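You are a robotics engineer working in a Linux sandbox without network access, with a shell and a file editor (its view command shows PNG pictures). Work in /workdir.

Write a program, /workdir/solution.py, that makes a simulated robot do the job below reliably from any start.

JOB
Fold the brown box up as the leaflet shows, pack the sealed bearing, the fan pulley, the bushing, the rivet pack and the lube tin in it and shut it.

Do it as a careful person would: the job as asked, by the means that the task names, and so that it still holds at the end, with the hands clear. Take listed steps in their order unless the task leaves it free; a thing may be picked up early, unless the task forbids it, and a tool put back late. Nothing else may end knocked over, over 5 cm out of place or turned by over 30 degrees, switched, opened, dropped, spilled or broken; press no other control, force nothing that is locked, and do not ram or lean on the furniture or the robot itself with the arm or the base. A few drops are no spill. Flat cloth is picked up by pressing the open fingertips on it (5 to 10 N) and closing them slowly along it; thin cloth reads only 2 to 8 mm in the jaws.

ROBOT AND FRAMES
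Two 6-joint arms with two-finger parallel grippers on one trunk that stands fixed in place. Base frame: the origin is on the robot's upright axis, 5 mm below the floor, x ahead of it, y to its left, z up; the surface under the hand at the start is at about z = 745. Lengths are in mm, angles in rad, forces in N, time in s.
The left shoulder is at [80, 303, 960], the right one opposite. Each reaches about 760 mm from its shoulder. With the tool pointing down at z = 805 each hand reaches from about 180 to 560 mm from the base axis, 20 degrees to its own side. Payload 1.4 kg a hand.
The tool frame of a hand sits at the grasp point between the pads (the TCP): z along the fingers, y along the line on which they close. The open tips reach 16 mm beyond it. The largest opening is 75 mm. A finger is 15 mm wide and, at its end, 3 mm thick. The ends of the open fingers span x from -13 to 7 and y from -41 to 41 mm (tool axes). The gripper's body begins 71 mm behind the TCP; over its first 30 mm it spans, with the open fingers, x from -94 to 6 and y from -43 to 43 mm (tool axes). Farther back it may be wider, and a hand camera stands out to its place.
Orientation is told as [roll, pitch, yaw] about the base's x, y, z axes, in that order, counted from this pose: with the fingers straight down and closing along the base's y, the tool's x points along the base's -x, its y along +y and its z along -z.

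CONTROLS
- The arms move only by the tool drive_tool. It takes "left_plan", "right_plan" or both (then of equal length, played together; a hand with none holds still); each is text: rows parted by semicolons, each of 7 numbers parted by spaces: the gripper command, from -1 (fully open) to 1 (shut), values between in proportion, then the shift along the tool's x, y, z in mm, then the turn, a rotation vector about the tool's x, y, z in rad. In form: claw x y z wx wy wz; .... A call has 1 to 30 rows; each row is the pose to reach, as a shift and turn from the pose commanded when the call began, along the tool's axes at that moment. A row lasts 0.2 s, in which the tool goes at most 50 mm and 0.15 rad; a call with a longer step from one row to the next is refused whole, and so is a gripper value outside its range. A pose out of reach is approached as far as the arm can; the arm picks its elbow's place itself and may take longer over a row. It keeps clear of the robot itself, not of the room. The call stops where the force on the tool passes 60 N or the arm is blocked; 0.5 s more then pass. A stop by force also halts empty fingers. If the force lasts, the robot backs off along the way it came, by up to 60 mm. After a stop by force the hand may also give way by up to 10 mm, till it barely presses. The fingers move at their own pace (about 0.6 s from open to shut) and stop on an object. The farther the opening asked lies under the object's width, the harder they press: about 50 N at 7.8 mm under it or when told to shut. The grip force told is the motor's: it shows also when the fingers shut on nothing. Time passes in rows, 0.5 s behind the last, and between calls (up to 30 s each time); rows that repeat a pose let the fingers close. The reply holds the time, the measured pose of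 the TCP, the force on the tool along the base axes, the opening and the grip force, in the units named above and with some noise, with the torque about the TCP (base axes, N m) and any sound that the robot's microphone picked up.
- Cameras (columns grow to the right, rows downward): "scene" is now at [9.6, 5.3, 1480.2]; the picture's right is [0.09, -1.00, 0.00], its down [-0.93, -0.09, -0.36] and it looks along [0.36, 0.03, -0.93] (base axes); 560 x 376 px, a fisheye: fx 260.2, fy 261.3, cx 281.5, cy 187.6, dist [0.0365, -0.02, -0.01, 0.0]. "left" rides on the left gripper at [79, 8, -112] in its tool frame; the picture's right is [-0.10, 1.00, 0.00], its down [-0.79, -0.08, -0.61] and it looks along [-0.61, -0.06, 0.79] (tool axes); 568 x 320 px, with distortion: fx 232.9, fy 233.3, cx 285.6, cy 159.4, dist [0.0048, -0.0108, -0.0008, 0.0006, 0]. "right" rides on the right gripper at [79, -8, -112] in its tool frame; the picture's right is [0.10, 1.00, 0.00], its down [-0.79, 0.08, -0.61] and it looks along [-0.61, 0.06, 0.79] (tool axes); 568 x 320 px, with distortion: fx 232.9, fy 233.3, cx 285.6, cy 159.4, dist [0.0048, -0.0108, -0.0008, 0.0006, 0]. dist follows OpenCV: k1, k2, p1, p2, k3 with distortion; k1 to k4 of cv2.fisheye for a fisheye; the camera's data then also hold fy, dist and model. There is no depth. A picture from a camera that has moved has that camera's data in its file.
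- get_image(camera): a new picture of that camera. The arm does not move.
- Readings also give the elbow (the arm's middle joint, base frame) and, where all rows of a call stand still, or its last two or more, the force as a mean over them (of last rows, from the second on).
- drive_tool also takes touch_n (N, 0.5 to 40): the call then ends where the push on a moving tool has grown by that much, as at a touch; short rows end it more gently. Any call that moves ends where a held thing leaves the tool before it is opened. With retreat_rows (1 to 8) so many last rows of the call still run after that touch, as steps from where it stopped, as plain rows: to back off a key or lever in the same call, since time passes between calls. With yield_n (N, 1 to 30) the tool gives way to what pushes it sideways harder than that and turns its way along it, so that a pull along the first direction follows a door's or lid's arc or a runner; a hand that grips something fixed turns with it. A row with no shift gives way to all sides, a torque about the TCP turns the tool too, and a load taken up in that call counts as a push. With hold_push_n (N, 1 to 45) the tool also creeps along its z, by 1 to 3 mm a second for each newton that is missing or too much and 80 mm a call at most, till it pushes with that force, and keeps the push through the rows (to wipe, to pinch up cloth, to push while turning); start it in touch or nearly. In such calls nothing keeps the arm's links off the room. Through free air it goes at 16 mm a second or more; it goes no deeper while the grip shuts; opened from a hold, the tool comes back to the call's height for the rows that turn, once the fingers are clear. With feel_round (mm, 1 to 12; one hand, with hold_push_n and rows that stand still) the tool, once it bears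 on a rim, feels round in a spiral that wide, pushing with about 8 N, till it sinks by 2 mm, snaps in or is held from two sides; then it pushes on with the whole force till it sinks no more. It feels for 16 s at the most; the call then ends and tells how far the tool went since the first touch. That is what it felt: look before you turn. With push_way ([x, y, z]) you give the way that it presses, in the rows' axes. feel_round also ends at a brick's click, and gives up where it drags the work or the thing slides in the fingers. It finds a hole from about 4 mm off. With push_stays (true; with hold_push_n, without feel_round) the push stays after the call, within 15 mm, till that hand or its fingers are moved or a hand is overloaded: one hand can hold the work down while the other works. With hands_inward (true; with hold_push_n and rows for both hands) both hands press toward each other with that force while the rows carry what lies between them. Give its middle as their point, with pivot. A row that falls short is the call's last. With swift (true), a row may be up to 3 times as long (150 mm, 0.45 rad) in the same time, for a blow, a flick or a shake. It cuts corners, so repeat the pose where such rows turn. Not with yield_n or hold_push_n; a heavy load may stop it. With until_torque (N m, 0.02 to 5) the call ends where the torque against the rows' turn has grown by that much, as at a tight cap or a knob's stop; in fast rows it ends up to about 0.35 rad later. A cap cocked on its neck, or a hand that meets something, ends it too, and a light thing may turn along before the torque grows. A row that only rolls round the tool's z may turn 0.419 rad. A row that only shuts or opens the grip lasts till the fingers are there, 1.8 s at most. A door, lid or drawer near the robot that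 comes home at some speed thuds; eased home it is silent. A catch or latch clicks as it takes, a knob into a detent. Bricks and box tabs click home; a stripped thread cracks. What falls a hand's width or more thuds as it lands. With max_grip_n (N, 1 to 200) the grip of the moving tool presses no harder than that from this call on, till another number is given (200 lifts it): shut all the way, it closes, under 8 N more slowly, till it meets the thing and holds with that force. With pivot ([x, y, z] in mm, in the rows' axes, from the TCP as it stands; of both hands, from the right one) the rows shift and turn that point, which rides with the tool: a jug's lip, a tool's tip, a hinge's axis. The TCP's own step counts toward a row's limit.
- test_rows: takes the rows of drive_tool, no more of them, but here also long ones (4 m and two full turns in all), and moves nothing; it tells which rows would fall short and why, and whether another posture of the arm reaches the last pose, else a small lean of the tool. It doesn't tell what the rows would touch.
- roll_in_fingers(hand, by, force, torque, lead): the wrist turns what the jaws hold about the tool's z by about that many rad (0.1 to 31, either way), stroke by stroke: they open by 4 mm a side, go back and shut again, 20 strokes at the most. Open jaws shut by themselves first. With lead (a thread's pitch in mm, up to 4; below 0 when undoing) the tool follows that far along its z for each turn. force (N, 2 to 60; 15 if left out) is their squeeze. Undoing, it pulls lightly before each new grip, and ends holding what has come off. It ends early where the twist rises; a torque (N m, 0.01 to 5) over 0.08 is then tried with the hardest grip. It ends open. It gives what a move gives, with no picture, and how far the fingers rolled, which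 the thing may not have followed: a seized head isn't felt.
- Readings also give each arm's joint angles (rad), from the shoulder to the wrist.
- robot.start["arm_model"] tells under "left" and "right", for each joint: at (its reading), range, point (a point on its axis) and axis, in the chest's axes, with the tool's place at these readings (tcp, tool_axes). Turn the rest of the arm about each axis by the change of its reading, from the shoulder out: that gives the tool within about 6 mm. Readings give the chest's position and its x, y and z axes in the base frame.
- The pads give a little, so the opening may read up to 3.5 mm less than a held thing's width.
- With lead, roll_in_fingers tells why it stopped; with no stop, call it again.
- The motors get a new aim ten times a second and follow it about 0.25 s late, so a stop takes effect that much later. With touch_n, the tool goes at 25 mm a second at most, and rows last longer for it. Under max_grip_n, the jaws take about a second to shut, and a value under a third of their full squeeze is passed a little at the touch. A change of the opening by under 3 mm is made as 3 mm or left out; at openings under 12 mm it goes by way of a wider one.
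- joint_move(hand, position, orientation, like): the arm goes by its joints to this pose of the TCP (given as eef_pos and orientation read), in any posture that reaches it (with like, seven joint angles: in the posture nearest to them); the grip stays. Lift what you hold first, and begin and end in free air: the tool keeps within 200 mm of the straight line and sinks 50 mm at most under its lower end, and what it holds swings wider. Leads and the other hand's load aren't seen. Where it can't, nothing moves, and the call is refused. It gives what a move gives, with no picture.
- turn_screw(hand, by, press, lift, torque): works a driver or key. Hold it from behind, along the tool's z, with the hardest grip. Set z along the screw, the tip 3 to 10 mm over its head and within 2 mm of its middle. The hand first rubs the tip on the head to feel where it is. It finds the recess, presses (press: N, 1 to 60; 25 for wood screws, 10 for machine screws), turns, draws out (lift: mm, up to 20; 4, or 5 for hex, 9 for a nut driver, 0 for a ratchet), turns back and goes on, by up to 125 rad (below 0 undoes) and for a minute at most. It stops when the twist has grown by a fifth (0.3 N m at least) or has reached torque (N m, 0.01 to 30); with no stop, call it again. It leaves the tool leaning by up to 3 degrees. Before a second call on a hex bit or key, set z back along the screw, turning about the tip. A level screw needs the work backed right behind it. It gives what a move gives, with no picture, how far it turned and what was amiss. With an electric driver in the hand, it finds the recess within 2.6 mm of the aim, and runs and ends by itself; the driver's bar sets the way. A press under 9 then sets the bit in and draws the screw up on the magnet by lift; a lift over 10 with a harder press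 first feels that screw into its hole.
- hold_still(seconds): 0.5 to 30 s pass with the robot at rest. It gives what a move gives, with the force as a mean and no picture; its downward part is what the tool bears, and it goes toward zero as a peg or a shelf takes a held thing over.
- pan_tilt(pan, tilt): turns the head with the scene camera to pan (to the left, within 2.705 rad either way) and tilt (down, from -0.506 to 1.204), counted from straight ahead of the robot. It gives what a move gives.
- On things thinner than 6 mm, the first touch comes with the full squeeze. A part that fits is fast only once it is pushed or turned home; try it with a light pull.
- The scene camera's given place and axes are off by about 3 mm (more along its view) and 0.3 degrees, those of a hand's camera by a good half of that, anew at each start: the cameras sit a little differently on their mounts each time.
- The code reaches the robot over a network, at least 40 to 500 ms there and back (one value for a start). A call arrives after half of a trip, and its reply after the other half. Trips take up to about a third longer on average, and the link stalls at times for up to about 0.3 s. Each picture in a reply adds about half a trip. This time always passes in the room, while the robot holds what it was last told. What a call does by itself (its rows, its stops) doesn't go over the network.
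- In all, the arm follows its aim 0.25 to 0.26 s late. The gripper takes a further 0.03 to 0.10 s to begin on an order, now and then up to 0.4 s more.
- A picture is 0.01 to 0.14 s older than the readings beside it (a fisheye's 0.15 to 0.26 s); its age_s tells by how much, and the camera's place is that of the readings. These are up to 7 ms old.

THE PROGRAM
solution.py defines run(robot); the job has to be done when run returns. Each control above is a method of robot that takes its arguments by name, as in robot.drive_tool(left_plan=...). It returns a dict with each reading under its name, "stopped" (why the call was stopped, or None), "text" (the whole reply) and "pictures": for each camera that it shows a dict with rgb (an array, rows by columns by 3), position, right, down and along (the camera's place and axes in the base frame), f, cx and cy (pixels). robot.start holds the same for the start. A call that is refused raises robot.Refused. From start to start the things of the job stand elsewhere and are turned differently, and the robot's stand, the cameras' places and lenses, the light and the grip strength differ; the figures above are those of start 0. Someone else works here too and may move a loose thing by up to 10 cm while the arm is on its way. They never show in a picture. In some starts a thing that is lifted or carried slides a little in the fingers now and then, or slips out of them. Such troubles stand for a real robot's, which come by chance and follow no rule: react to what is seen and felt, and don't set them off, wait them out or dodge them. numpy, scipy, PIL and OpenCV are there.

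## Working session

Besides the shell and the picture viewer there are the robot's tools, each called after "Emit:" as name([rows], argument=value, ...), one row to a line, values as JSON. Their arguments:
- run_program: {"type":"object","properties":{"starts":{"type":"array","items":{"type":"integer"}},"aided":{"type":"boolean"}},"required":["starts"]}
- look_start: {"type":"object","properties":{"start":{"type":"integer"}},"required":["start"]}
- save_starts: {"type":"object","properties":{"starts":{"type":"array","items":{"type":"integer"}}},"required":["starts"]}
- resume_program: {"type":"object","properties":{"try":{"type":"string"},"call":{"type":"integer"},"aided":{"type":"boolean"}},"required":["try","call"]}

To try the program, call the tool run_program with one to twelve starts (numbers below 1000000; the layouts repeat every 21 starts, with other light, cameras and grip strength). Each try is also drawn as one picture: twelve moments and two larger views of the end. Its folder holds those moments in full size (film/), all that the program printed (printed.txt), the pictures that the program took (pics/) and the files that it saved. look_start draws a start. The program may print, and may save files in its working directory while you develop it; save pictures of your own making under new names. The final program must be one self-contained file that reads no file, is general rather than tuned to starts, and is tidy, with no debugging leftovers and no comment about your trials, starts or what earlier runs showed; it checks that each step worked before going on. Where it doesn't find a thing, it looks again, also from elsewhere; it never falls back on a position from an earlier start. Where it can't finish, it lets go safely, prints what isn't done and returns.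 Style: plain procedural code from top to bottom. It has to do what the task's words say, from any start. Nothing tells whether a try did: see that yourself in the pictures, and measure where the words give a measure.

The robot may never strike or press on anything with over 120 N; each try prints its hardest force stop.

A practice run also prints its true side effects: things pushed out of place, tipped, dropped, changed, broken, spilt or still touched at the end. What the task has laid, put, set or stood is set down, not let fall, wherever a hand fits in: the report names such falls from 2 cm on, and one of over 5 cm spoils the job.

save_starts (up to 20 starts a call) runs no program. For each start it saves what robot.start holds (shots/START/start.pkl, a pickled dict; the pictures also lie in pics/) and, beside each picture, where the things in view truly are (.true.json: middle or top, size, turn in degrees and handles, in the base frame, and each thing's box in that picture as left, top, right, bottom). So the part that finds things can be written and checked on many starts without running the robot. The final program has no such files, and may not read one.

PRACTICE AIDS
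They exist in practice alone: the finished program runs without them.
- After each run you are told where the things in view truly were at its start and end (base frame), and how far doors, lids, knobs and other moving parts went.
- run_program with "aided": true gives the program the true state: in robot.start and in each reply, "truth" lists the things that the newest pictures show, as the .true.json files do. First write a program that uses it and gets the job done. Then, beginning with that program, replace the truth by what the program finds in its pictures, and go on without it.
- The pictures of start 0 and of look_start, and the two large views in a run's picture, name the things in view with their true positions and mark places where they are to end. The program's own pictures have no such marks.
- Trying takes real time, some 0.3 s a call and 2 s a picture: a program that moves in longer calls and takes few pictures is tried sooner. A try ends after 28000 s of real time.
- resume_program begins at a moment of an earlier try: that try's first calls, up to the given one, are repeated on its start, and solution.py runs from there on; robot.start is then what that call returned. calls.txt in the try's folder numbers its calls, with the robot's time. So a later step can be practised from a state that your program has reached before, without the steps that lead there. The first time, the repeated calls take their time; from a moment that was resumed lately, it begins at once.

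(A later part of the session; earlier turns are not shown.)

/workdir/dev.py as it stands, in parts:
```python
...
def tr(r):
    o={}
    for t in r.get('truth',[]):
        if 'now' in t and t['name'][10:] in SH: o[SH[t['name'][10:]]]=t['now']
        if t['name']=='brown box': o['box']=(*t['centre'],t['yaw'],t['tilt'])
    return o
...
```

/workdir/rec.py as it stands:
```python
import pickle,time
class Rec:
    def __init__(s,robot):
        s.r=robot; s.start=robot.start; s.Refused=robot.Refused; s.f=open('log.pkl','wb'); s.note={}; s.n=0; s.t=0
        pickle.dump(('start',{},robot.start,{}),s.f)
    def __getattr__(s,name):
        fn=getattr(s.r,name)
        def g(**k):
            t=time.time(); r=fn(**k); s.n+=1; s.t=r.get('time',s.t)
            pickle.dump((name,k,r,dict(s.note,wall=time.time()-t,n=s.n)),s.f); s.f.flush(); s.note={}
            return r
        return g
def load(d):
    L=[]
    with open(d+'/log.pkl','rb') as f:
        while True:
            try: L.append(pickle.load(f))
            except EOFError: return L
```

```bash
cd /workdir && cat src/k_run.py && cat runs/125_start214/log.txt | cut -c1-220 | tail -90
```

```text
# ---------------------------------------------------------------- the job

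def let_go():
    """Set down what a hand still holds, and take both hands out of the way."""
    for arm in sorted(world.arms, key=lambda arm: arm.read_gap):
        if not at_rest(arm):
            arm.aim, held, arm.load = here(arm), arm.load and arm.read_gap > 20, None
            if held:
                move(arm, shifted(arm.aim, (table_height() + 20 - arm.aim[0][2]) * EZ), step=5)
            grip(arm, min(arm.read_gap + 16, 75) if held else 75, 20)
            backs = [shifted(arm.aim, 45 * EZ - length * arm.aim[1][:, 2]) for length in (20, 60, 0)]
            backs = [point for point in backs if joint_margin(arm, true_joints_for(arm, *point[:2])) > 0]
            if backs and arm.aim[0][2] < table_height() + 150:
                move(arm, backs[0])
    doubt_all()
    for arm in sorted(world.arms, key=lambda arm: -arm.read_p[2]):
        rest(arm)


def achieve(what, done, action, tries=6):
    """Repeat an action till it is seen to have worked."""
    for _ in range(tries):
        if done():
            return
        checkpoint(what)  # DEV
        try:
            action()
        except (Failed, world.robot.Refused) as trouble:
            print("%s: %s" % (what, trouble))
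            log("TROUBLE", trouble)  # DEV
            let_go()
            take_stock()
    if not done():
        raise Failed("could not " + what)


def fold(name, least, action, tries=6):
    achieve("fold the " + name, lambda: angle_of(name) > least * DEG, action, tries)


def fold_tray():
    world.work_pose[0] = 410
    sides = sorted(WALLS[:2], key=lambda name: -plan_hands(pinch_task(name, 48, 31 * DEG), None, (), [])[0])
    for name in 2 * sides:
        fold(name, 72, lambda: fold_panel(name, 142 * DEG), 16)
    for name in FRONT_EARS:
        fold(name, 70, lambda: fold_ear(name, 147 * DEG))
    for name in ("left back ear", "right back ear"):
        fold(name, 76, lambda: fold_ear(name, (110 if angle_of(name) < 40 * DEG else 162) * DEG))


def fold_front():
    world.work_pose[0] = 435
    fold("front wall", 30, lambda: raise_front() if angle_of(*FRONT) > 10 * DEG else lift_inner_wall(), 20)
    achieve("lock the inner wall", lambda: world.locked and angle_of("front wall") > 75 * DEG, roll_hem, 9)


def fold_lid():
    for name in ("left wing", "right wing"):
        fold(name, 88, lambda: fold_panel(name, 165 * DEG), 16)
    fold("flap", 48, lambda: fold_panel("flap", 107 * DEG), 16)
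    achieve("raise the back wall", lambda: angle_of("back wall", "lid") > 42 * DEG,
            lambda: raise_back() if lid_ridge(*lid_angles())[1] > 28 else lift_lid(), 10)


def pack(name):
    """Take a part one move toward its place in the box, which is slid aside if it stands in the way."""
    if not plan_packing(world.parts[name])[1]:
        middle = [(box_point(0, 0, CARD / 2), heading, 0) for heading in HEADINGS]
        place_box([grasp_task(middle, 15 * DEG, 60)], lambda: GOOD_RATING * bool(plan_packing(world.parts[name])[1]))
    action, plan = plan_packing(world.parts[name])
    if not plan:
        raise Failed("no hand gets at the " + name)
    log("pack", name, plan[0].hand[0], *[vec(*o) for o in plan[1:3]]) if action is transfer else log("drag", name, plan[0].hand[0], vec(*plan[1]))  # DEV
    action(world.parts[name], *plan)
    take_stock(check_contents=True)


def pack_parts():
    world.work_pose += vec(-10, -20 * world.front_arm.side, 20 * DEG * world.front_arm.side)
    place_for_shutting(3)
    world.tray_ready = True
    farthest_first = sorted(PARTS, key=lambda name: -norm(world.parts[name].centre - world.front_arm.shoulder))
    for name in ["bushing"] + 2 * farthest_first:
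        achieve("pack the " + name, lambda: name in world.packed, lambda: pack(name), 14)


def shut_box():
    achieve("shut the lid", lambda: angle_of("back wall", "lid") > 170 * DEG, shut_lid)


def run(robot):
    begin(robot)
    steps = [("finding the things", survey), ("folding the sides and ears", fold_tray),
             ("folding the front wall", fold_front), ("folding the back wall and lid", fold_lid),
             ("packing the parts", pack_parts), ("shutting the box", shut_box)]
    try:
        while steps:
            steps[0][1]()
            steps.pop(0)
    except (Failed, robot.Refused) as trouble:
        print("Stopped, %s. Not done: %s." % (trouble, ", ".join(name for name, _ in steps)))
        try:
            let_go()
        except (Failed, robot.Refused) as more:
            print("The hands are not fully clear:", more)
pack sealed bearing r [479.5 -540. 749.1 0. 0.3] [426.9 53.9 752. 2.4 0.3]
carry 121.24964590079719
see sealed bearing 0.86 [1. 4.] 48.0 err [-4. 15.]
above [2.4 0.2 2.8]
 at tip 117,623,-9 F -2,1,6 Fl=61
see sealed bearing 0.68 [1.5 -6. ] 48.0 err [-3. 9.]
miss [7.2 -6.4 -0. ]
width 47.3
 put tip 50,56,-3 F 4,2,4 
L867 0.78
see sealed bearing 0.49 [-5.5 -0.5] 48.0 err [-8. 1.]
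## 872 pack the lube tin t2128
drag lube tin l [120. 1.6 1. 0.8 1. ]
see lube tin 0.43 [-6.5 10. ] 46.0 err [-15. 10.]
 hook tip -225,121,19 F -1,1,12 
## 880 pack the lube tin t2157
drag lube tin l [45. 3.9 0.9 1.3 0. ]
see lube tin 0.60 [-2.5 10. ] 46.0 err [-14. 10.]
 hook tip -290,-20,10 F 1,-1,4 
## 888 pack the lube tin t2183
drag lube tin l [45. 2.4 0.7 -1.7 0. ]
see lube tin 0.62 [-2.5 0. ] 50.0 err [-11. -2.]
 hook tip -249,57,7 F 0,-1,4 
L896 0.87 B39
## 896 pack the lube tin t2208
pack lube tin l [652. 156.5 749.1 1.6 0.6] [506.3 66.8 752. 1. 0.6]
carry 89.16205084963042
see lube tin 0.56 [-1. 3.5] 46.0 err [-11. 1.]
above [1. 0.9 -0.9]
 at tip -197,-11,-4 F -2,0,6 
see lube tin 0.40 [7. 1.] 46.0 err [-4. 2.]
miss [9.4 2. -0. ]
width 52.4
L910 0.93 @448,107,193 err-12,0,6,1
 put tip -37,44,-1 F 0,-1,5 
see lube tin 0.51 [-5. 5.] 46.0 err [-11. 4.]
L922 0.87 @453,109,193 err-7,1,6,1
## 922 pack the rivet pack t2257
pack rivet pack l [677. 270. 749.1 1.6 0.6] [489.1 145.5 752. 0.3 0.6]
carry 89.16205084963042
see rivet pack 0.66 [-4. 0.] 37.0 err [-12. -2.]
above [2.2 -1.7 3.9]
 at tip -242,-113,-4 F 1,-2,7 
see rivet pack 0.62 [1.5 3.5] 37.0 err [-10. 2.]
miss [6.5 1.2 -0. ]
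width 37.8
 put tip -39,-36,-1 F 0,-2,4 
see rivet pack 0.47 [0. 1.] 37.0 err [-11. 5.]
## 948 shut the lid t2312
plan shut [0. 1. 0.2] [0. 1.6 0.4]
L957 0.90 B96(90) Lid53(58)
 [0. 2.] f -106,96 -49,103 F -2,1 | b -2,99,49 F 4,2 | slid 3 B90 Fl61 Lid68
 [0.7 1.5] f -94,91 -34,99 F -4,2 | b -3,99,50 F 3,5 | slid 5 B90 Fl64 Lid67
 [0.9 1.8] f -91,87 -31,94 F -4,1 | b -3,100,50 F 5,3 | slid 5 B90 Fl68 Lid68
 [2. 1.6] f -83,86 -23,93 F -5,2 | b -2,100,50 F 7,2 | slid 5 B90 Fl85 Lid67
 [2.8 1.8] f -74,81 -17,90 F -4,3 | b -2,99,49 F 7,2 | slid 5 B90 Fl104 Lid68
 [3.2 2.2] f -75,69 -19,81 F -2,2 | b -3,99,50 F 8,4 | slid 5 B90 Fl106 Lid72
 [3.6 2.1] f -76,58 -21,73 F -3,2 | b -3,99,50 F 7,6 | slid 5 B90 Fl106 Lid76
 [3.9 2. ] f -77,49 -22,68 F -3,1 | b -3,99,50 F 8,6 | slid 5 B90 Fl106 Lid79
 [4.2 2. ] f -79,46 -18,57 F -7,6 | b -2,99,50 F 6,4 | slid 6 B90 Fl105 Lid84
 [4.2 2. ] f -80,63 -19,58 F -3,12 | b -2,98,50 F 6,5 | slid 6 B90 Fl94 Lid84
 [4.2 2. ] f -93,67 -19,58 F 2,17 | b -3,99,49 F 8,2 | slid 14 B90 Fl94 Lid84
 [4.2 2. ] f -92,65 -18,59 F 2,21 | b -3,98,49 F 8,2 | slid 14 B90 Fl94 Lid84
 [4.2 2. ] f -92,64 -18,58 F 2,26 | b -3,99,49 F 10,4 | slid 15 B90 Fl94 Lid84
 [4.2 2. ] f -92,64 -18,58 F 1,26 | b -2,99,45 F -0,0 | slid 15 B90 Fl94 Lid84
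 [4.2 2. ] f -94,64 -19,57 F 2,11 | b -2,100,44 F 1,-1 | slid 15 B90 Fl94 Lid84
 [4.2 2. ] f -96,106 -22,98 F -0,-3 | b -1,100,44 F 0,-2 | slid 15 B90 Fl94 Lid84
L985 0.83 B36 Lid67(51) Fl84(63) @452,121,192
## 985 shut the lid t2394
plan shut [0. 1. 0.2] [0. 1.6 0.4]
L990 0.73 B43(51)
POOR 0.66
L993 0.88 B80(90) Fl15(63) Lw100
 [0. 2.] f -99,93 -41,100 F 0,-2 | b 0,99,54 F 3,1 | slid 8 B90 Fl63 Lid68
 [0.7 1. ] f -94,91 -34,100 F -1,2 | b -0,99,54 F 2,3 | slid 8 B90 Fl64 Lid67
 [0.8 1.5] f -91,85 -31,93 F -4,1 | b 0,99,54 F 3,2 | slid 8 B90 Fl69 Lid69
 [1.9 1. ] f -82,85 -22,92 F -5,0 | b 0,99,54 F 4,3 | slid 8 B90 Fl88 Lid68
 [2.5 1. ] f -77,85 -20,93 F -5,5 | b 0,100,54 F 6,3 | slid 9 B90 Fl94 Lid68
 [3.7 2.4] f -72,80 -14,88 F -4,2 | b 1,100,54 F 6,5 | slid 9 B90 Fl109 Lid69
 [3.8 2.3] f -73,66 -16,78 F -3,0 | b 1,100,54 F 8,4 | slid 9 B90 Fl111 Lid73
 [4. 1.4] f -74,56 -18,71 F -2,0 | b 1,101,54 F 7,6 | slid 9 B90 Fl112 Lid77
 [4.2 1. ] f -74,50 -19,69 F -4,3 | b -0,101,54 F 7,4 | slid 9 B90 Fl112 Lid79
 [4.2 1.5] f -77,49 -16,61 F -10,9 | b -2,100,54 F 8,4 | slid 10 B90 Fl108 Lid82
 [4.2 1.5] f -77,63 -14,62 F -4,9 | b -1,102,54 F 2,3 | slid 10 B87 Fl97 Lid85
 [4.2 1.5] f -95,54 -21,43 F 0,6 | b -1,99,52 F 7,2 | slid 23 B90 Fl89 Lid92
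 [4.2 1.5] f -93,53 -19,43 F -3,5 | b -1,99,52 F 4,3 | slid 24 B90 Fl89 Lid92
 [4.2 1.5] f -90,59 -16,49 F -2,-2 | b -2,100,52 F 3,4 | slid 24 B89 Fl90 Lid89
 [4.2 1.5] f -81,107 -6,99 F -1,-1 | b -2,100,52 F 3,3 | slid 26 B89 Fl92 Lid88
L1019 0.87 B85 Lid87 Fl88 @445,145,192
## 1019 end t2466
```

```bash
cd /workdir && cat t30.py; ./py t30.py 125 2>&1 | cut -c1-220 | tail -70; ls runs/125_start214 runs/125_start214/film
```

```text
"""last true place of each part in the box frame, before shutting"""
import sys,rec,glob
from dev import *
for d in sorted(sum([glob.glob(f'runs/{a}*') for a in sys.argv[1:]],[])):
    L=rec.load(d)[1:]; P={}; b=None
    for nm,k,r,note in L:
        t={x['name']:x for x in r.get('truth',[])}
        b=t.get('brown box',b)
        for n in PARTS:
            if n in t and 'brown box' in t: P[n]=(np.array(t[n]['centre'])-b['centre'])@turn(EZ,b['yaw']*DEG),t[n]['size'],wrap((t[n]['yaw']-b['yaw'])*DEG)/DEG
    print(d[14:],*['%s %s%s'%(n.split()[-1][:4],np.int32(np.round(P[n][0])),'%d'%P[n][2] if 'rivet' in n else '') for n in PARTS])
print({n:P[n][1] for n in P})
213 bear [  26 -308    7] pull [ -95 -221   10] bush [   2 -210    8] pack [176 256  10]91 tin [-152  444    8]
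214 bear [45 52 10] pull [ 50 -17  12] bush [ 7 16 10] pack [-38 -29  12]93 tin [-36  44  11]
216 bear [37 45 10] pull [ 39 -25  12] bush [-6  6 10] pack [-45  52  13]-97 tin [-53 -23  12]
218 bear [41 47  9] pull [ 38 -30  13] bush [-2  5 11] pack [-42 -30  11]173 tin [-43  47  12]
219 bear [ 44 -35   9] pull [40 44 13] bush [ 1  2 11] pack [-47 -35  12]-18 tin [-44  44  12]
220 bear [38 48  9] pull [ 41 -29  13] bush [-5  6 10] pack [-35 -33  12]-13 tin [-42  57  12]
221 bear [33 48 10] pull [ 37 -28  12] bush [-4  5 11] pack [-47 -33  11]-8 tin [-40  44  12]
222 bear [39 49  9] pull [ 45 -34  11] bush [-5  4 10] pack [-39 -33  12]-9 tin [-45  55  11]
223 bear [42 50 10] pull [ 41 -36  12] bush [-1  7 11] pack [-48 -30  13]-8 tin [-41  46  12]
224 bear [40 50 10] pull [ 40 -33  14] bush [-1  4 10] pack [-41 -30  13]158 tin [-42  53  13]
225 bear [-49  51   9] pull [33 43 13] bush [-3  8 10] pack [-54 -32  12]-6 tin [ 40 -37  11]
230 bear [36 43  9] pull [ 47 -31  11] bush [-6  8  9] pack [-51  44  12]85 tin [-44 -30  11]
{'sealed bearing': [56.0, 53.0, 15.0], 'fan pulley': [58.0, 56.0, 20.0], 'bushing': [36.0, 34.0, 16.0], 'rivet pack': [63.0, 41.0, 22.0], 'lube tin': [47.0, 47.0, 19.0]}
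runs/125_start214:
calls.txt
ck_1019.pkl
ck_109.pkl
ck_159.pkl
ck_216.pkl
ck_249.pkl
ck_298.pkl
ck_317.pkl
ck_347.pkl
ck_377.pkl
ck_407.pkl
ck_425.pkl
ck_457.pkl
ck_480.pkl
ck_516.pkl
ck_53.pkl
ck_587.pkl
ck_626.pkl
ck_683.pkl
ck_741.pkl
ck_761.pkl
ck_789.pkl
ck_816.pkl
ck_844.pkl
ck_872.pkl
ck_880.pkl
ck_888.pkl
ck_896.pkl
ck_922.pkl
ck_948.pkl
ck_985.pkl
film
film.png
log.pkl
log.txt
pics
printed.txt
solution.py

runs/125_start214/film:
00_0s.png
01_826s.png
02_1282s.png
03_1526s.png
04_1768s.png
05_1917s.png
06_1997s.png
07_2129s.png
08_2258s.png
09_2325s.png
10_2407s.png
11_2468s.png
```

View /workdir/runs/125_start214/film.png

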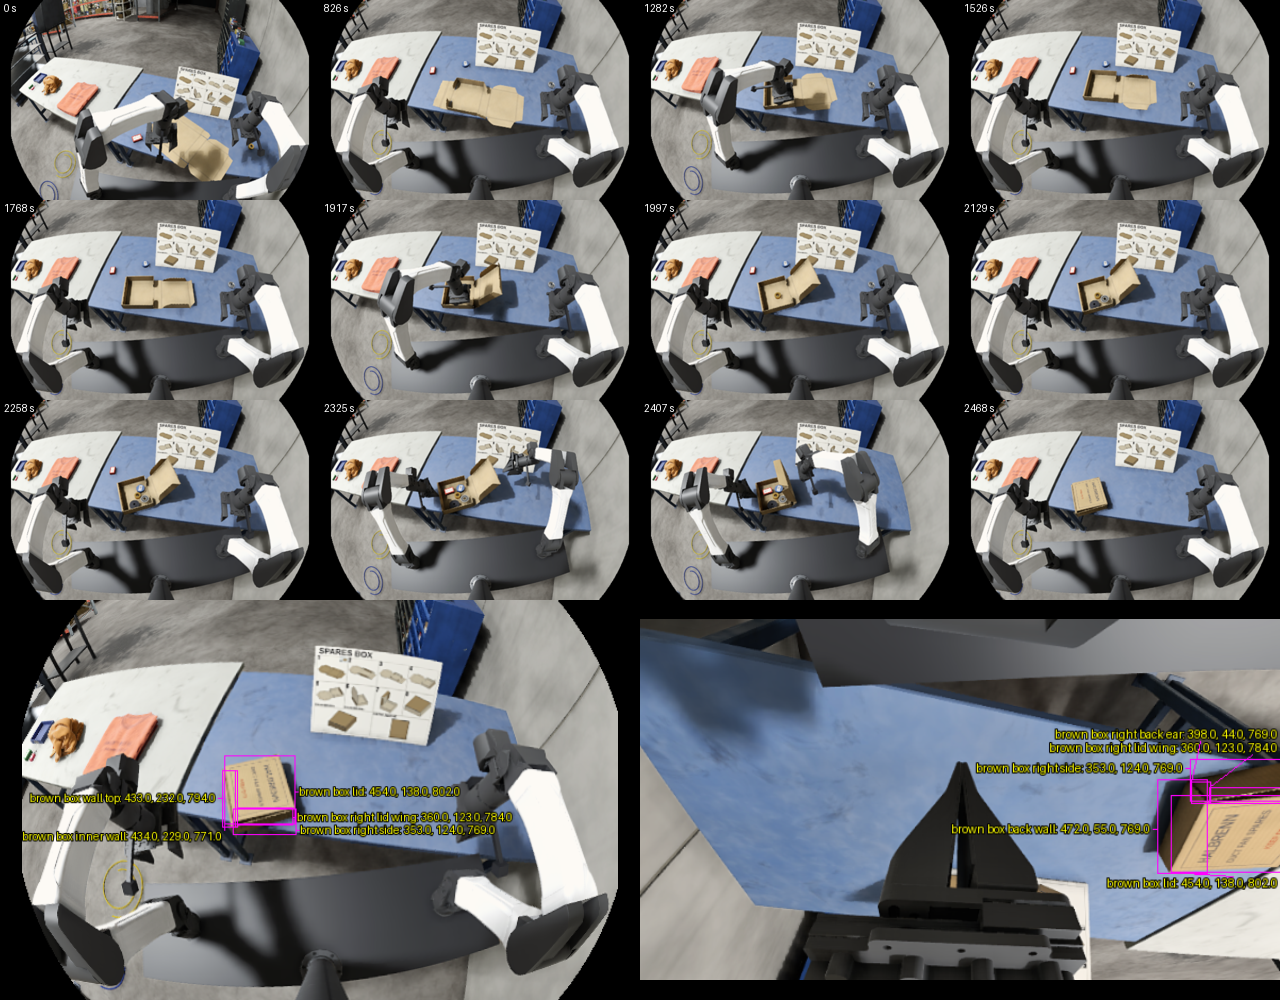

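```bash
cd /workdir && cat mont.py; ls runs/125_start214/pics | grep png | tail -30 | tr '\n' ' '; grep -n "def lid_state" -A22 dev.py; cat t37.py
```

```text
import sys,cv2,glob,numpy as np
d=sys.argv[1]
if not d.startswith('runs'): d=sorted(glob.glob(f'runs/{d}*'))[-1]
sel=sys.argv[2:]; fs=sorted(glob.glob(d+'/pics/*.png'),key=lambda f:int(f.split('/')[-1].split('_')[0]))
if sel and ':' in sel[0]:
    a=[int(v) if v else None for v in sel[0].split(':')]
    fs=[f for f in fs if len(sel)<2 or sel[1] in f.split('/')[-1]][slice(*a)]
elif sel: fs=[f for f in fs if str(int(f.split('/')[-1].split('_')[0])) in sel]
ims=[]
for f in fs:
    im=cv2.imread(f)
    im=cv2.resize(im[70:250,120:440],(568,320),interpolation=cv2.INTER_CUBIC) if 'scene' in f else im[::-1,::-1].copy()
    cv2.putText(im,f.split('/')[-1][:-4],(4,16),0,.5,(0,255,255),1); ims.append(im)
n=3 if len(ims)>4 else 2
while len(ims)%n: ims.append(ims[0]*0)
cv2.imwrite('v/a.png',np.vstack([np.hstack(ims[i:i+n]) for i in range(0,len(ims),n)]))
920_right.png 922_left.png 926_scene.png 927_left.png 928_right.png 930_left.png 934_left.png 941_scene.png 942_left.png 948_scene.png 949_left.png 950_left.png 952_scene.png 953_left.png 954_right.png 956_left.png 960_left.png 967_scene.png 968_left.png 974_scene.png 975_left.png 976_left.png 978_scene.png 979_left.png 980_right.png 984_scene.png 985_right.png 988_scene.png 989_right.png 993_right.png 124:def lid_state(front,back,option=None):
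125-    t={x['name']:x for x in world.last.get('truth',[])}
126-    if 'brown box' not in t: return
127-    b=t['brown box']; R=turn(EZ,b['yaw']*DEG); c=np.array(b['centre']); I=lambda v:','.join('%.0f'%x for x in v)
128-    c=c+_est.get('e',np.zeros(3))[:3]
129-    f=sorted([((tool_point(front,vec(7,s*front.read_gap/2,16))-c)@R)[1:].tolist() for s in(-1,1)])
130-    out('  ',option,'f',*map(I,f),'F',I((world.last[front.hand+'_contact_force']@R)[1:]),'| b',I(((tool_point(back,vec(-6,0,-4))-c)@R)),'F',I((world.last[back.hand+'_contact_force']@R)[1:]),'| slid %.0f'%((box_pose()[0]-c)@R)[1],*['%s%.0f'%(k,v) for k,v in sorted(tr(world.last).items()) if k in('B','Lid','Fl')])
import rec,glob,sys
L=rec.load(glob.glob('runs/'+sys.argv[1]+'*')[0])
for name,k,r,note in L[int(sys.argv[2]):int(sys.argv[3])]:
    if 'left_eef_pos' in r:
        b=[t for t in r.get('truth',[]) if t['name']=='brown box']
        print(note['n'],r['time'],[ (x[0],len(k[x].split(';'))) for x in k if 'plan' in x],k.get('max_grip_n'),r['right_eef_pos'],r['right_contact_force'],r['right_finger_gap'],r['right_grip_force'],'|',r['left_eef_pos'],r['left_contact_force'],b and (b[0]['centre'][:2],b[0]['yaw']))
```

```bash
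cd /workdir && for s in 216 218 219 220 221 222 223 224 225 230; do echo "== $s"; grep -c "shut the lid" runs/125_start$s/log.txt; tail -8 runs/125_start$s/log.txt | head -7 | cut -c1-110; done
```

```text
== 216
1
 [2.9 1.2] f -80,44 -20,55 F -6,4 | b -1,99,45 F 5,3 | slid 7 B89 Fl100 Lid87
 [2.9 1.2] f -83,48 -22,43 F -2,6 | b 0,98,45 F 2,0 | slid 7 B90 Fl89 Lid92
 [2.9 1.2] f -97,53 -23,43 F 1,10 | b 1,96,46 F 6,3 | slid 15 B90 Fl89 Lid92
 [2.9 1.2] f -96,53 -22,43 F -0,10 | b 1,97,45 F 4,2 | slid 16 B90 Fl89 Lid92
 [2.9 1.2] f -94,57 -20,48 F 1,-2 | b 1,98,45 F -1,-1 | slid 16 B90 Fl89 Lid92
 [2.9 1.2] f -84,107 -10,99 F 0,-1 | b 1,98,49 F 1,-2 | slid 24 B90 Fl88 Lid92
L875 0.96 Lid93 Fl54(86) @424,-125,-20
== 218
1
CUT row 4 (row 4: the arm would meet the other arm; short by 4.0 mm and 0.052 rad)
 [3.1 1. ] f -77,48 -16,45 F -2,8 | b -3,103,48 F 8,3 | slid 8 B91 Fl88 Lid92
 [3.1 1. ] f -91,49 -16,45 F 3,9 | b -2,103,48 F 6,5 | slid 10 B91 Fl88 Lid92
 [3.1 1. ] f -91,49 -17,44 F -2,11 | b 0,102,46 F -1,-0 | slid 10 B90 Fl88 Lid92
 [3.1 1. ] f -93,51 -18,45 F -1,-1 | b -7,103,43 F -1,-0 | slid 10 B88 Fl86 Lid94
 [3.1 1. ] f -93,107 -18,103 F 1,-1 | b -3,103,44 F -0,-2 | slid 10 B88 Fl86 Lid94
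L936 0.96 Lid95 Fl59(86) @422,-110,-22
== 219
1
 [3.3 1.2] f -76,44 -16,55 F -7,4 | b -2,102,46 F 6,6 | slid 6 B90 Fl104 Lid86
 [3.3 1.2] f -79,49 -18,43 F -3,10 | b -1,101,46 F 6,2 | slid 7 B91 Fl89 Lid92
 [3.3 1.2] f -89,50 -17,42 F 2,12 | b -1,102,46 F 7,2 | slid 13 B91 Fl89 Lid92
 [3.3 1.2] f -90,50 -18,42 F 2,10 | b -1,102,46 F 2,0 | slid 13 B91 Fl89 Lid92
 [3.3 1.2] f -93,57 -21,49 F -0,-2 | b -1,102,46 F 3,0 | slid 13 B91 Fl89 Lid92
 [3.3 1.2] f -90,107 -18,101 F 0,-2 | b -1,102,46 F 3,1 | slid 13 B91 Fl89 Lid92
L876 0.95 Lid93 Fl53(86) @449,-66,-10
== 220
1
 [3.1 1.4] f -77,46 -18,57 F -3,3 | b -1,100,44 F 6,1 | slid 6 B90 Fl103 Lid85
 [3.1 1.4] f -80,50 -20,44 F -1,8 | b -0,101,45 F 3,-2 | slid 7 B90 Fl89 Lid92
 [3.1 1.4] f -94,52 -22,44 F 3,12 | b -0,99,45 F 11,3 | slid 7 B91 Fl89 Lid92
 [3.1 1.4] f -94,51 -21,44 F 2,4 | b -1,99,44 F -2,0 | slid 8 B91 Fl89 Lid92
 [3.1 1.4] f -97,57 -25,49 F 0,-2 | b 1,101,44 F 2,-2 | slid 9 B90 Fl89 Lid92
 [3.1 1.4] f -95,107 -23,100 F -0,-1 | b 1,101,44 F 4,-3 | slid 9 B90 Fl89 Lid92
L887 0.93 Lid91 Fl68(87) @434,-204,0 err-1,2,0,0
== 221
1
CUT row 3 (row 3: the arm would meet the other arm; short by 6.0 mm and 0.07 rad)
 [3.6 1.6] f -80,58 -17,63 F -8,11 | b -3,98,48 F 10,3 | slid -1 B91 Fl101 Lid81
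 [3.6 1.6] f -88,49 -16,47 F 6,9 | b -4,97,47 F 7,5 | slid 2 B91 Fl90 Lid90
 [3.6 1.6] f -88,49 -15,47 F 1,9 | b -2,100,46 F -0,2 | slid 3 B90 Fl90 Lid90
 [3.6 1.6] f -92,51 -19,48 F -0,-0 | b -2,101,46 F -0,1 | slid 3 B90 Fl90 Lid91
 [3.6 1.6] f -97,109 -24,107 F 0,-2 | b -4,102,44 F 0,0 | slid 3 B89 Fl89 Lid91
L939 0.95 Lid90 Fl60(88)
== 222
1
 [3.9 1.1] f -77,47 -14,52 F -4,5 | b 2,102,51 F 10,7 | slid -1 B88 Fl90 Lid91
 [3.9 1.1] f -77,45 -3,47 F 4,6 | b 2,100,48 F 3,3 | slid 5 B90 Fl88 Lid92
 [3.9 1.1] f -78,45 -3,47 F 2,7 | b -0,101,46 F 2,-1 | slid 5 B90 Fl88 Lid92
 [3.9 1.1] f -78,46 -3,48 F 0,-1 | b -1,102,45 F 1,-3 | slid 5 B88 Fl85 Lid94
 [3.9 1.1] f -86,110 -11,113 F 0,-1 | b -2,103,45 F 0,-2 | slid 5 B88 Fl85 Lid95
CUT row 8 (row 8: the arm would meet the robot's body; short by 9.0 mm and 0.017 rad)
L885 0.95 Lid93 Fl56(85) err7,-2,3,0
== 223
1
 [4.1 1.7] f -77,48 -16,60 F -7,4 | b 2,103,46 F 3,-0 | slid 9 B87 Fl105 Lid88
 [4.1 1.7] f -83,51 -22,46 F -2,8 | b 0,100,46 F 1,0 | slid 7 B89 Fl87 Lid93
 [4.1 1.7] f -97,56 -23,45 F 1,10 | b -2,98,46 F 8,3 | slid 19 B90 Fl89 Lid92
 [4.1 1.7] f -97,56 -23,46 F -0,11 | b -1,99,45 F 4,2 | slid 19 B90 Fl88 Lid92
 [4.1 1.7] f -88,56 -13,47 F 2,-1 | b 0,100,45 F 3,2 | slid 24 B90 Fl88 Lid92
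 [4.1 1.7] f -82,106 -8,98 F -0,-1 | b 0,102,45 F -1,-1 | slid 24 B90 Fl88 Lid92
L1081 0.95 Lid92 Fl50(86) @429,-134,-19
== 224
1
 [3.9 2.3] f -80,45 -19,56 F -7,5 | b 4,100,47 F 4,4 | slid 6 B88 Fl99 Lid89
 [3.9 2.3] f -82,51 -21,46 F -2,10 | b 2,99,46 F 1,2 | slid 5 B90 Fl88 Lid92
 [3.9 2.3] f -97,54 -22,45 F 3,10 | b 2,98,47 F 6,0 | slid 14 B91 Fl89 Lid92
 [3.9 2.3] f -96,55 -22,46 F -3,10 | b 1,99,47 F 5,2 | slid 14 B91 Fl89 Lid92
 [3.9 2.3] f -93,56 -18,48 F -0,-3 | b 1,99,46 F 2,1 | slid 14 B91 Fl89 Lid92
 [3.9 2.3] f -92,108 -18,101 F 0,-1 | b 1,99,46 F 2,2 | slid 14 B91 Fl89 Lid92
L949 0.97 B86 Lid95 Fl56(86) @419,-117,-20
== 225
1
 [3.5 1. ] f -73,50 -12,61 F -9,7 | b -0,107,46 F 4,0 | slid 11 B87 Fl106 Lid87
 [3.5 1. ] f -77,52 -16,45 F -3,8 | b -0,103,47 F 2,-1 | slid 14 B90 Fl89 Lid92
 [3.5 1. ] f -89,56 -16,45 F 1,12 | b 0,103,47 F 6,2 | slid 29 B90 Fl89 Lid92
 [3.5 1. ] f -90,56 -17,45 F -1,7 | b 0,103,46 F 4,2 | slid 29 B90 Fl89 Lid92
 [3.5 1. ] f -76,58 -2,50 F 0,-1 | b -2,104,47 F 3,-0 | slid 35 B90 Fl88 Lid92
 [3.5 1. ] f -69,108 5,101 F 1,-2 | b -0,103,47 F 2,1 | slid 35 B90 Fl88 Lid92
L848 0.96 B87 Lid93 Fl57(87) @395,-132,-20
== 230
1
 [3.8 1.6] f -74,51 -13,63 F -9,7 | b -0,103,50 F 5,6 | slid 9 B88 Fl108 Lid85
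 [3.8 1.6] f -74,71 -10,71 F -9,18 | b -0,104,49 F 6,6 | slid 9 B86 Fl101 Lid82
 [3.8 1.6] f -92,55 -18,45 F 2,12 | b -0,100,49 F 7,3 | slid 18 B90 Fl89 Lid92
 [3.8 1.6] f -91,55 -17,45 F 1,12 | b -1,101,48 F 6,2 | slid 19 B90 Fl89 Lid92
 [3.8 1.6] f -88,56 -14,47 F 1,-1 | b -1,100,49 F 1,3 | slid 21 B90 Fl89 Lid92
 [3.8 1.6] f -80,108 -6,101 F -0,-2 | b 1,100,47 F 1,3 | slid 22 B90 Fl89 Lid92
L842 0.94 B88 Lid91 Fl58(88) @423,-124,-21
```

```bash
cd /workdir && cat > t39.py <<'E'
import rec,glob,sys,re
from dev import *
L=rec.load(glob.glob('runs/'+sys.argv[1]+'*')[0])
for name,k,r,note in L[int(sys.argv[2]):int(sys.argv[3])]:
    if 'truth' in r:
        s=re.findall(r'sound[^\n]*',r.get('text',''))
        print(note['n'],name[:5],'%.1f'%r['time'],' '.join('%s%.0f'%kv for kv in sorted(tr(r).items())),s or '',r.get('stopped') or '')
E
./py t39.py 125_start214 946 1020 | cut -c1-170
```

```text
Traceback (most recent call last):
  File "/workdir/t39.py", line 7, in <module>
    print(note['n'],name[:5],'%.1f'%r['time'],' '.join('%s%.0f'%kv for kv in sorted(tr(r).items())),s or '',r.get('stopped') or '')
                                    ~^^^^^^^^
KeyError: 'time'
```

```bash
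cd /workdir && sed -i "s/r\['time'\]/r.get('time',0)/" t39.py && ./py t39.py 125_start214 946 1020 | cut -c1-170 | awk '{k=$0; sub(/^[0-9]+ [a-z_]+ [0-9.]+/,"",k); if(k!=p) print; p=k}'; grep -n "^##\|^L" runs/125_start214/log.txt | sed -n 30,75p | cut -c1-120
```

```text
77:L303 0.83 @477,81,180 err-9,3,6,0
79:L311 0.79 Rfe78(75)
80:L317 0.85 @483,81,180 err-5,2,6,0
81:## 317 fold the left back ear t741
84:L320 0.81 err-9,2,6,0
85:L329 0.85 @438,42,163 err-4,2,6,0
87:L334 0.74
89:L341 0.84 Lbe59
90:## 347 fold the left back ear t826
93:L350 0.83 err-8,-1,6,1
94:L359 0.87 @460,6,174 err-4,2,6,0
97:L371 0.77 Ls87(77) Lbe93
98:## 377 fold the right back ear t910
101:L380 0.81 @456,4,174 err-7,1,6,0
102:L389 0.86 @464,78,182
105:L401 0.88 Rs82(85) Rbe50(57)
106:## 407 fold the right back ear t993
109:L419 0.78 Rs75 Rbe87
110:## 425 fold the front wall t1047
114:L453 0.89 Lfe82(77) I15(19) @464,64,184
115:## 457 fold the front wall t1105
120:L474 0.83 Lfe82 Rfe78 F51
121:L480 0.86 I18 @468,63,183
122:## 480 lock the inner wall t1160
125:L492 0.87 @463,78,182
127:L497 0.88 F47 I26(20)
137:L516 0.87 Rs88 Lfe90 Rfe90 F90 T82(79) I98 @472,81,180
138:## 516 fold the left wing t1263
141:L519 0.91 Ls89
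142:L528 0.89 @439,41,173
146:L549 0.88 Lw13(26) @430,42,173
149:L565 0.87 Lw34(44) @429,46,171 err-3,-2,6,-1
151:L573 0.88 Lw57(61)
153:L583 0.92 Lw97
154:## 587 fold the right wing t1434
157:L599 0.88 @486,77,171
161:L622 0.81 Rw9 @511,66,170 err-11,-2,6,1
162:L626 0.86 @517,69,169 err-5,2,6,0
163:## 626 fold the right wing t1525
166:L638 0.86 @465,80,172
170:L661 0.82 Rw29 @470,76,173 err-5,-2,6,-1
172:L669 0.77 Rw49(43)
174:L679 0.81 Rw99
175:L683 0.87 @471,80,175
176:## 683 fold the flap t1660
178:L686 0.90 err-8,2,6,0Traceback (most recent call last):
  File "/workdir/t39.py", line 7, in <module>
    print(note['n'],name[:5],'%.1f'%r.get('time',0),' '.join('%s%.0f'%kv for kv in sorted(tr(r).items())),s or '',r.get('stopped') or '')
                                                    ~~~~~~~~^^^^^^^^^^^^^^^^^^^^^^^^^^^^^^^^^^^^^^^^^^^^^
  File "/workdir/t39.py", line 7, in <genexpr>
    print(note['n'],name[:5],'%.1f'%r.get('time',0),' '.join('%s%.0f'%kv for kv in sorted(tr(r).items())),s or '',r.get('stopped') or '')
                                                             ~~~~~~~~^~~
TypeError: must be real number, not tuple
```

```bash
cd /workdir && cat src/c_box.py | sed -n 1,75p; sed -n 1,75p src/h_carry.py
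```

```text
# ---------------------------------------------------------------- box model

CARD = 3.0


def panel(name, parent, hinge, outward, outline):
    outline = np.c_[outline, np.zeros(len(outline))]
    if cross(outline, np.roll(outline, -1, 0))[:, 2].sum() < 0:
        outline = outline[::-1]
    hinge = vec(*hinge, 0)
    return SimpleNamespace(name=name, parent=parent, hinge=hinge, outward=outward, outline=outline,
                           axis=cross(outward, EZ), width=((outline - hinge) @ outward).max())


def blank_panels():
    """The panels of the flat blank, each after the one that it hangs on."""
    def whole(*half):
        return list(half) + [(-x, y) for x, y in half[::-1]]

    panels = [
        panel("floor", None, (0, 0), EY, whole((101.5, -91.5), (101.5, 91.5))),
        panel("front wall", "floor", (0, -91.5), -EY, whole((103, -91.5), (103, -139.5))),
        panel("wall top", "front wall", (0, -139.5), -EY, whole((99.5, -139.5), (99.5, -146.4))),
        panel("inner wall", "wall top", (0, -146.4), -EY, whole((99.5, -146.4), (98, -192.7))),
        panel("back wall", "floor", (0, 91.5), EY, whole((101, 91.5), (101, 139.6))),
        panel("lid", "back wall", (0, 139.6), EY, whole((96.5, 139.6), (96.5, 312.6))),
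        panel("flap", "lid", (0, 312.6), EY, whole((90.5, 312.6), (79, 352.5)))]
    for side, sign in (("left", -1), ("right", 1)):
        for name, parent, hinge, outward, outline in (
                ("side", "floor", (101.5, 0), EX,
                 [(101.5, -88.2), (149.6, -88.2), (149.6, 88.2), (101.5, 88.2)]),
                ("front ear", side + " side", (127, -88.2), -EY,
                 [(105.5, -88.2), (105.5, -146), (139, -146), (148.7, -127), (148.7, -88.2)]),
                ("back ear", side + " side", (126, 88.2), EY,
                 [(104.5, 88.2), (104.5, 144), (138, 144), (147.3, 125), (147.3, 88.2)]),
                ("wing", "lid", (96.5, 240), EX,
                 [(96.5, 145), (108, 151), (121, 163), (135.5, 190), (135.5, 292), (96.5, 307)])):
            panels.append(panel(side + " " + name, parent, vec(*hinge) * [sign, 1],
                                outward * [sign, 1, 1], np.array(outline) * [sign, 1]))
    for index, item in enumerate(panels):
        item.index = index
    return {item.name: item for item in panels}


PANELS = blank_panels()
WALLS = ["left side", "right side", "front wall"]
FRONT = ["front wall", "wall top", "inner wall"]
FRONT_EARS = ["left front ear", "right front ear"]
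LID = ["back wall", "lid", "flap", "left wing", "right wing"]

# The estimated state: both arms' calibration, the head camera's error, and the box's pose,
# its size against the drawing and its crease angles.
HEAD, BOX, SIZE, CREASES = slice(60, 66), slice(66, 70), 70, slice(71, 71 + len(PANELS))
POSE = [66, 67, 69]             # the box's x, y and yaw


def crease(name):
    """Where a panel's angle is kept in the state."""
    return CREASES.start + PANELS[name].index


def box_pose(x=None):
    x = world.x if x is None else x
    return x[..., BOX][..., :3], turn(EZ, x[..., BOX][..., 3])


def box_point(*point):
    origin, R = box_pose()
    return origin + world.x[SIZE] * R @ vec(*point)


def panel_frames(x):
    """For each panel, the shift and turn that take it from the flat blank to its place."""
    frames = {"floor": box_pose(x)}
    for item in list(PANELS.values())[1:]:
# ---------------------------------------------------------------- carrying parts

PAD = vec(-4, 0, 7)             # the middle of what the pads hold of a low part
GRASP_PITCHES = vec(-33, -22, -10, 5, 15, 25, 34, 42) * DEG
HEADINGS = np.arange(0, 360, 15) * DEG
FREE_INSIDE = vec(-83, -64), vec(83, 82)        # what the lid's wings and flap leave free of the box
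CORNER_SPOTS = vec((-44, 52), (44, 52), (-44, -34), (44, -34))


def fingertip(y=0.0, pitch=1.0):
    """The lowest point of a finger whose pad is at this y, in the tool frame."""
    return vec(1 + 6 * np.clip(pitch / 0.1, -1, 1), y, 16)


def base_of(part):
    return part.centre - part.size[2] / 2 * EZ


def grasp_point(option, gap, lift=0.0):
    """The fingertips are just over the ground on either side of a part whose base is at the option's place."""
    *base, heading, pitch = option
    R = hand_axes(blend(EX, EY, heading), pitch)
    return place(base + (1 + lift + R[2] @ (PAD - fingertip(0, pitch))) * EZ, R, PAD, gap)


def grasp_task(spots, pitch, gap):
    """Reaching down to one of these (base, heading, cost) spots."""
    costs = {(*base, heading, pitch): cost + abs(pitch - 0.3) / 2 for base, heading, cost in spots}
    return list(costs), lambda *option: [grasp_point(option, gap, lift) for lift in (65, 0)], \
        lambda *option: costs[option]


def pick_spots(part):
    headings = part.yaw + vec(90, 270) * DEG if part.size[0] > part.size[1] else HEADINGS
    return [(base_of(part), heading, 0.6 * sum(np.cos(heading - miss) > 0.9 for miss in world.misses[part.name]))
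            for heading in headings]


def pick_gap(part):
    return min(part.size[1] + (12 if in_box(part.centre) else 32), 75.0)


def in_box(point):
    origin, R = box_pose()
    return (np.abs((point - origin) @ R)[:2] < (100, 90)).all()


def low_route(arm, part, corners):
    """A carried part's path by these points, no higher than it has to be, and the height of that."""
    knots = np.array([true_joints_for(arm, *point[:2]) for point in corners])
    blocks, lifts = everything_but(arm, part.name), vec(20, 42, 68, 100, 150, 200, 260)
    if joint_margin(arm, knots).min() < 0.04 or any(clearance(arm, knots[1:-1], part.size[1], BODY_BLOCKS) < 6):
        return np.inf, None
    p, R = true_chain(arm, joint_line(knots, 0.05))[:2]
    points = p * [1, 1, 0] + (corners[-1][0][2] + lifts[:, None, None]) * EZ
    q = true_joints_for(arm, points, R)
    underside = (points + R @ PAD - 9 * EZ)[..., None, :] + (part.size[0] / 2 + 4) * blend(EX, EY, HEADINGS[::2])
    blocked = (clearance(arm, q, part.size[1], blocks) < 4) | (distance(underside, blocks).min(-1) < 13)
    levels = (blocked * np.arange(1, len(lifts) + 1)[:, None]).max(0)
    levels = (levels * (norm(p - p[:, None]) < 30)).max(1)
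    levels = np.minimum(np.maximum.accumulate(levels), np.maximum.accumulate(levels[::-1])[::-1])
    if levels.max() == len(lifts) or joint_margin(arm, q[levels, range(len(p))]).min() < 0:
        return np.inf, None
    path = [(*pose, *corners[-1][2:]) for pose in zip(points[levels, range(len(p))], R)]
    return lifts[levels.max()], [shifted(corners[0], (path[0][0] - corners[0][0]) * EZ)] + path


def carrying_route(arm, part, pick, put):
    """The straight route, or one that passes between the raised lid and the robot if that is lower."""
    start, goal = grasp_point(pick, 0.0), grasp_point(put, 0.0)
    best, near_side = low_route(arm, part, [start, goal]), world.front_arm.side
    for lane, x, heading in product(([80], [160], [240, 70], [300, 50]), (165, 185), HEADINGS[::2]):
        if best[0] <= 100 or not world.tray_ready:
            break
        corners = [grasp_point((*box_point(near_side * x, y, 40), heading, 0.0), 0.0) for y in lane]
```

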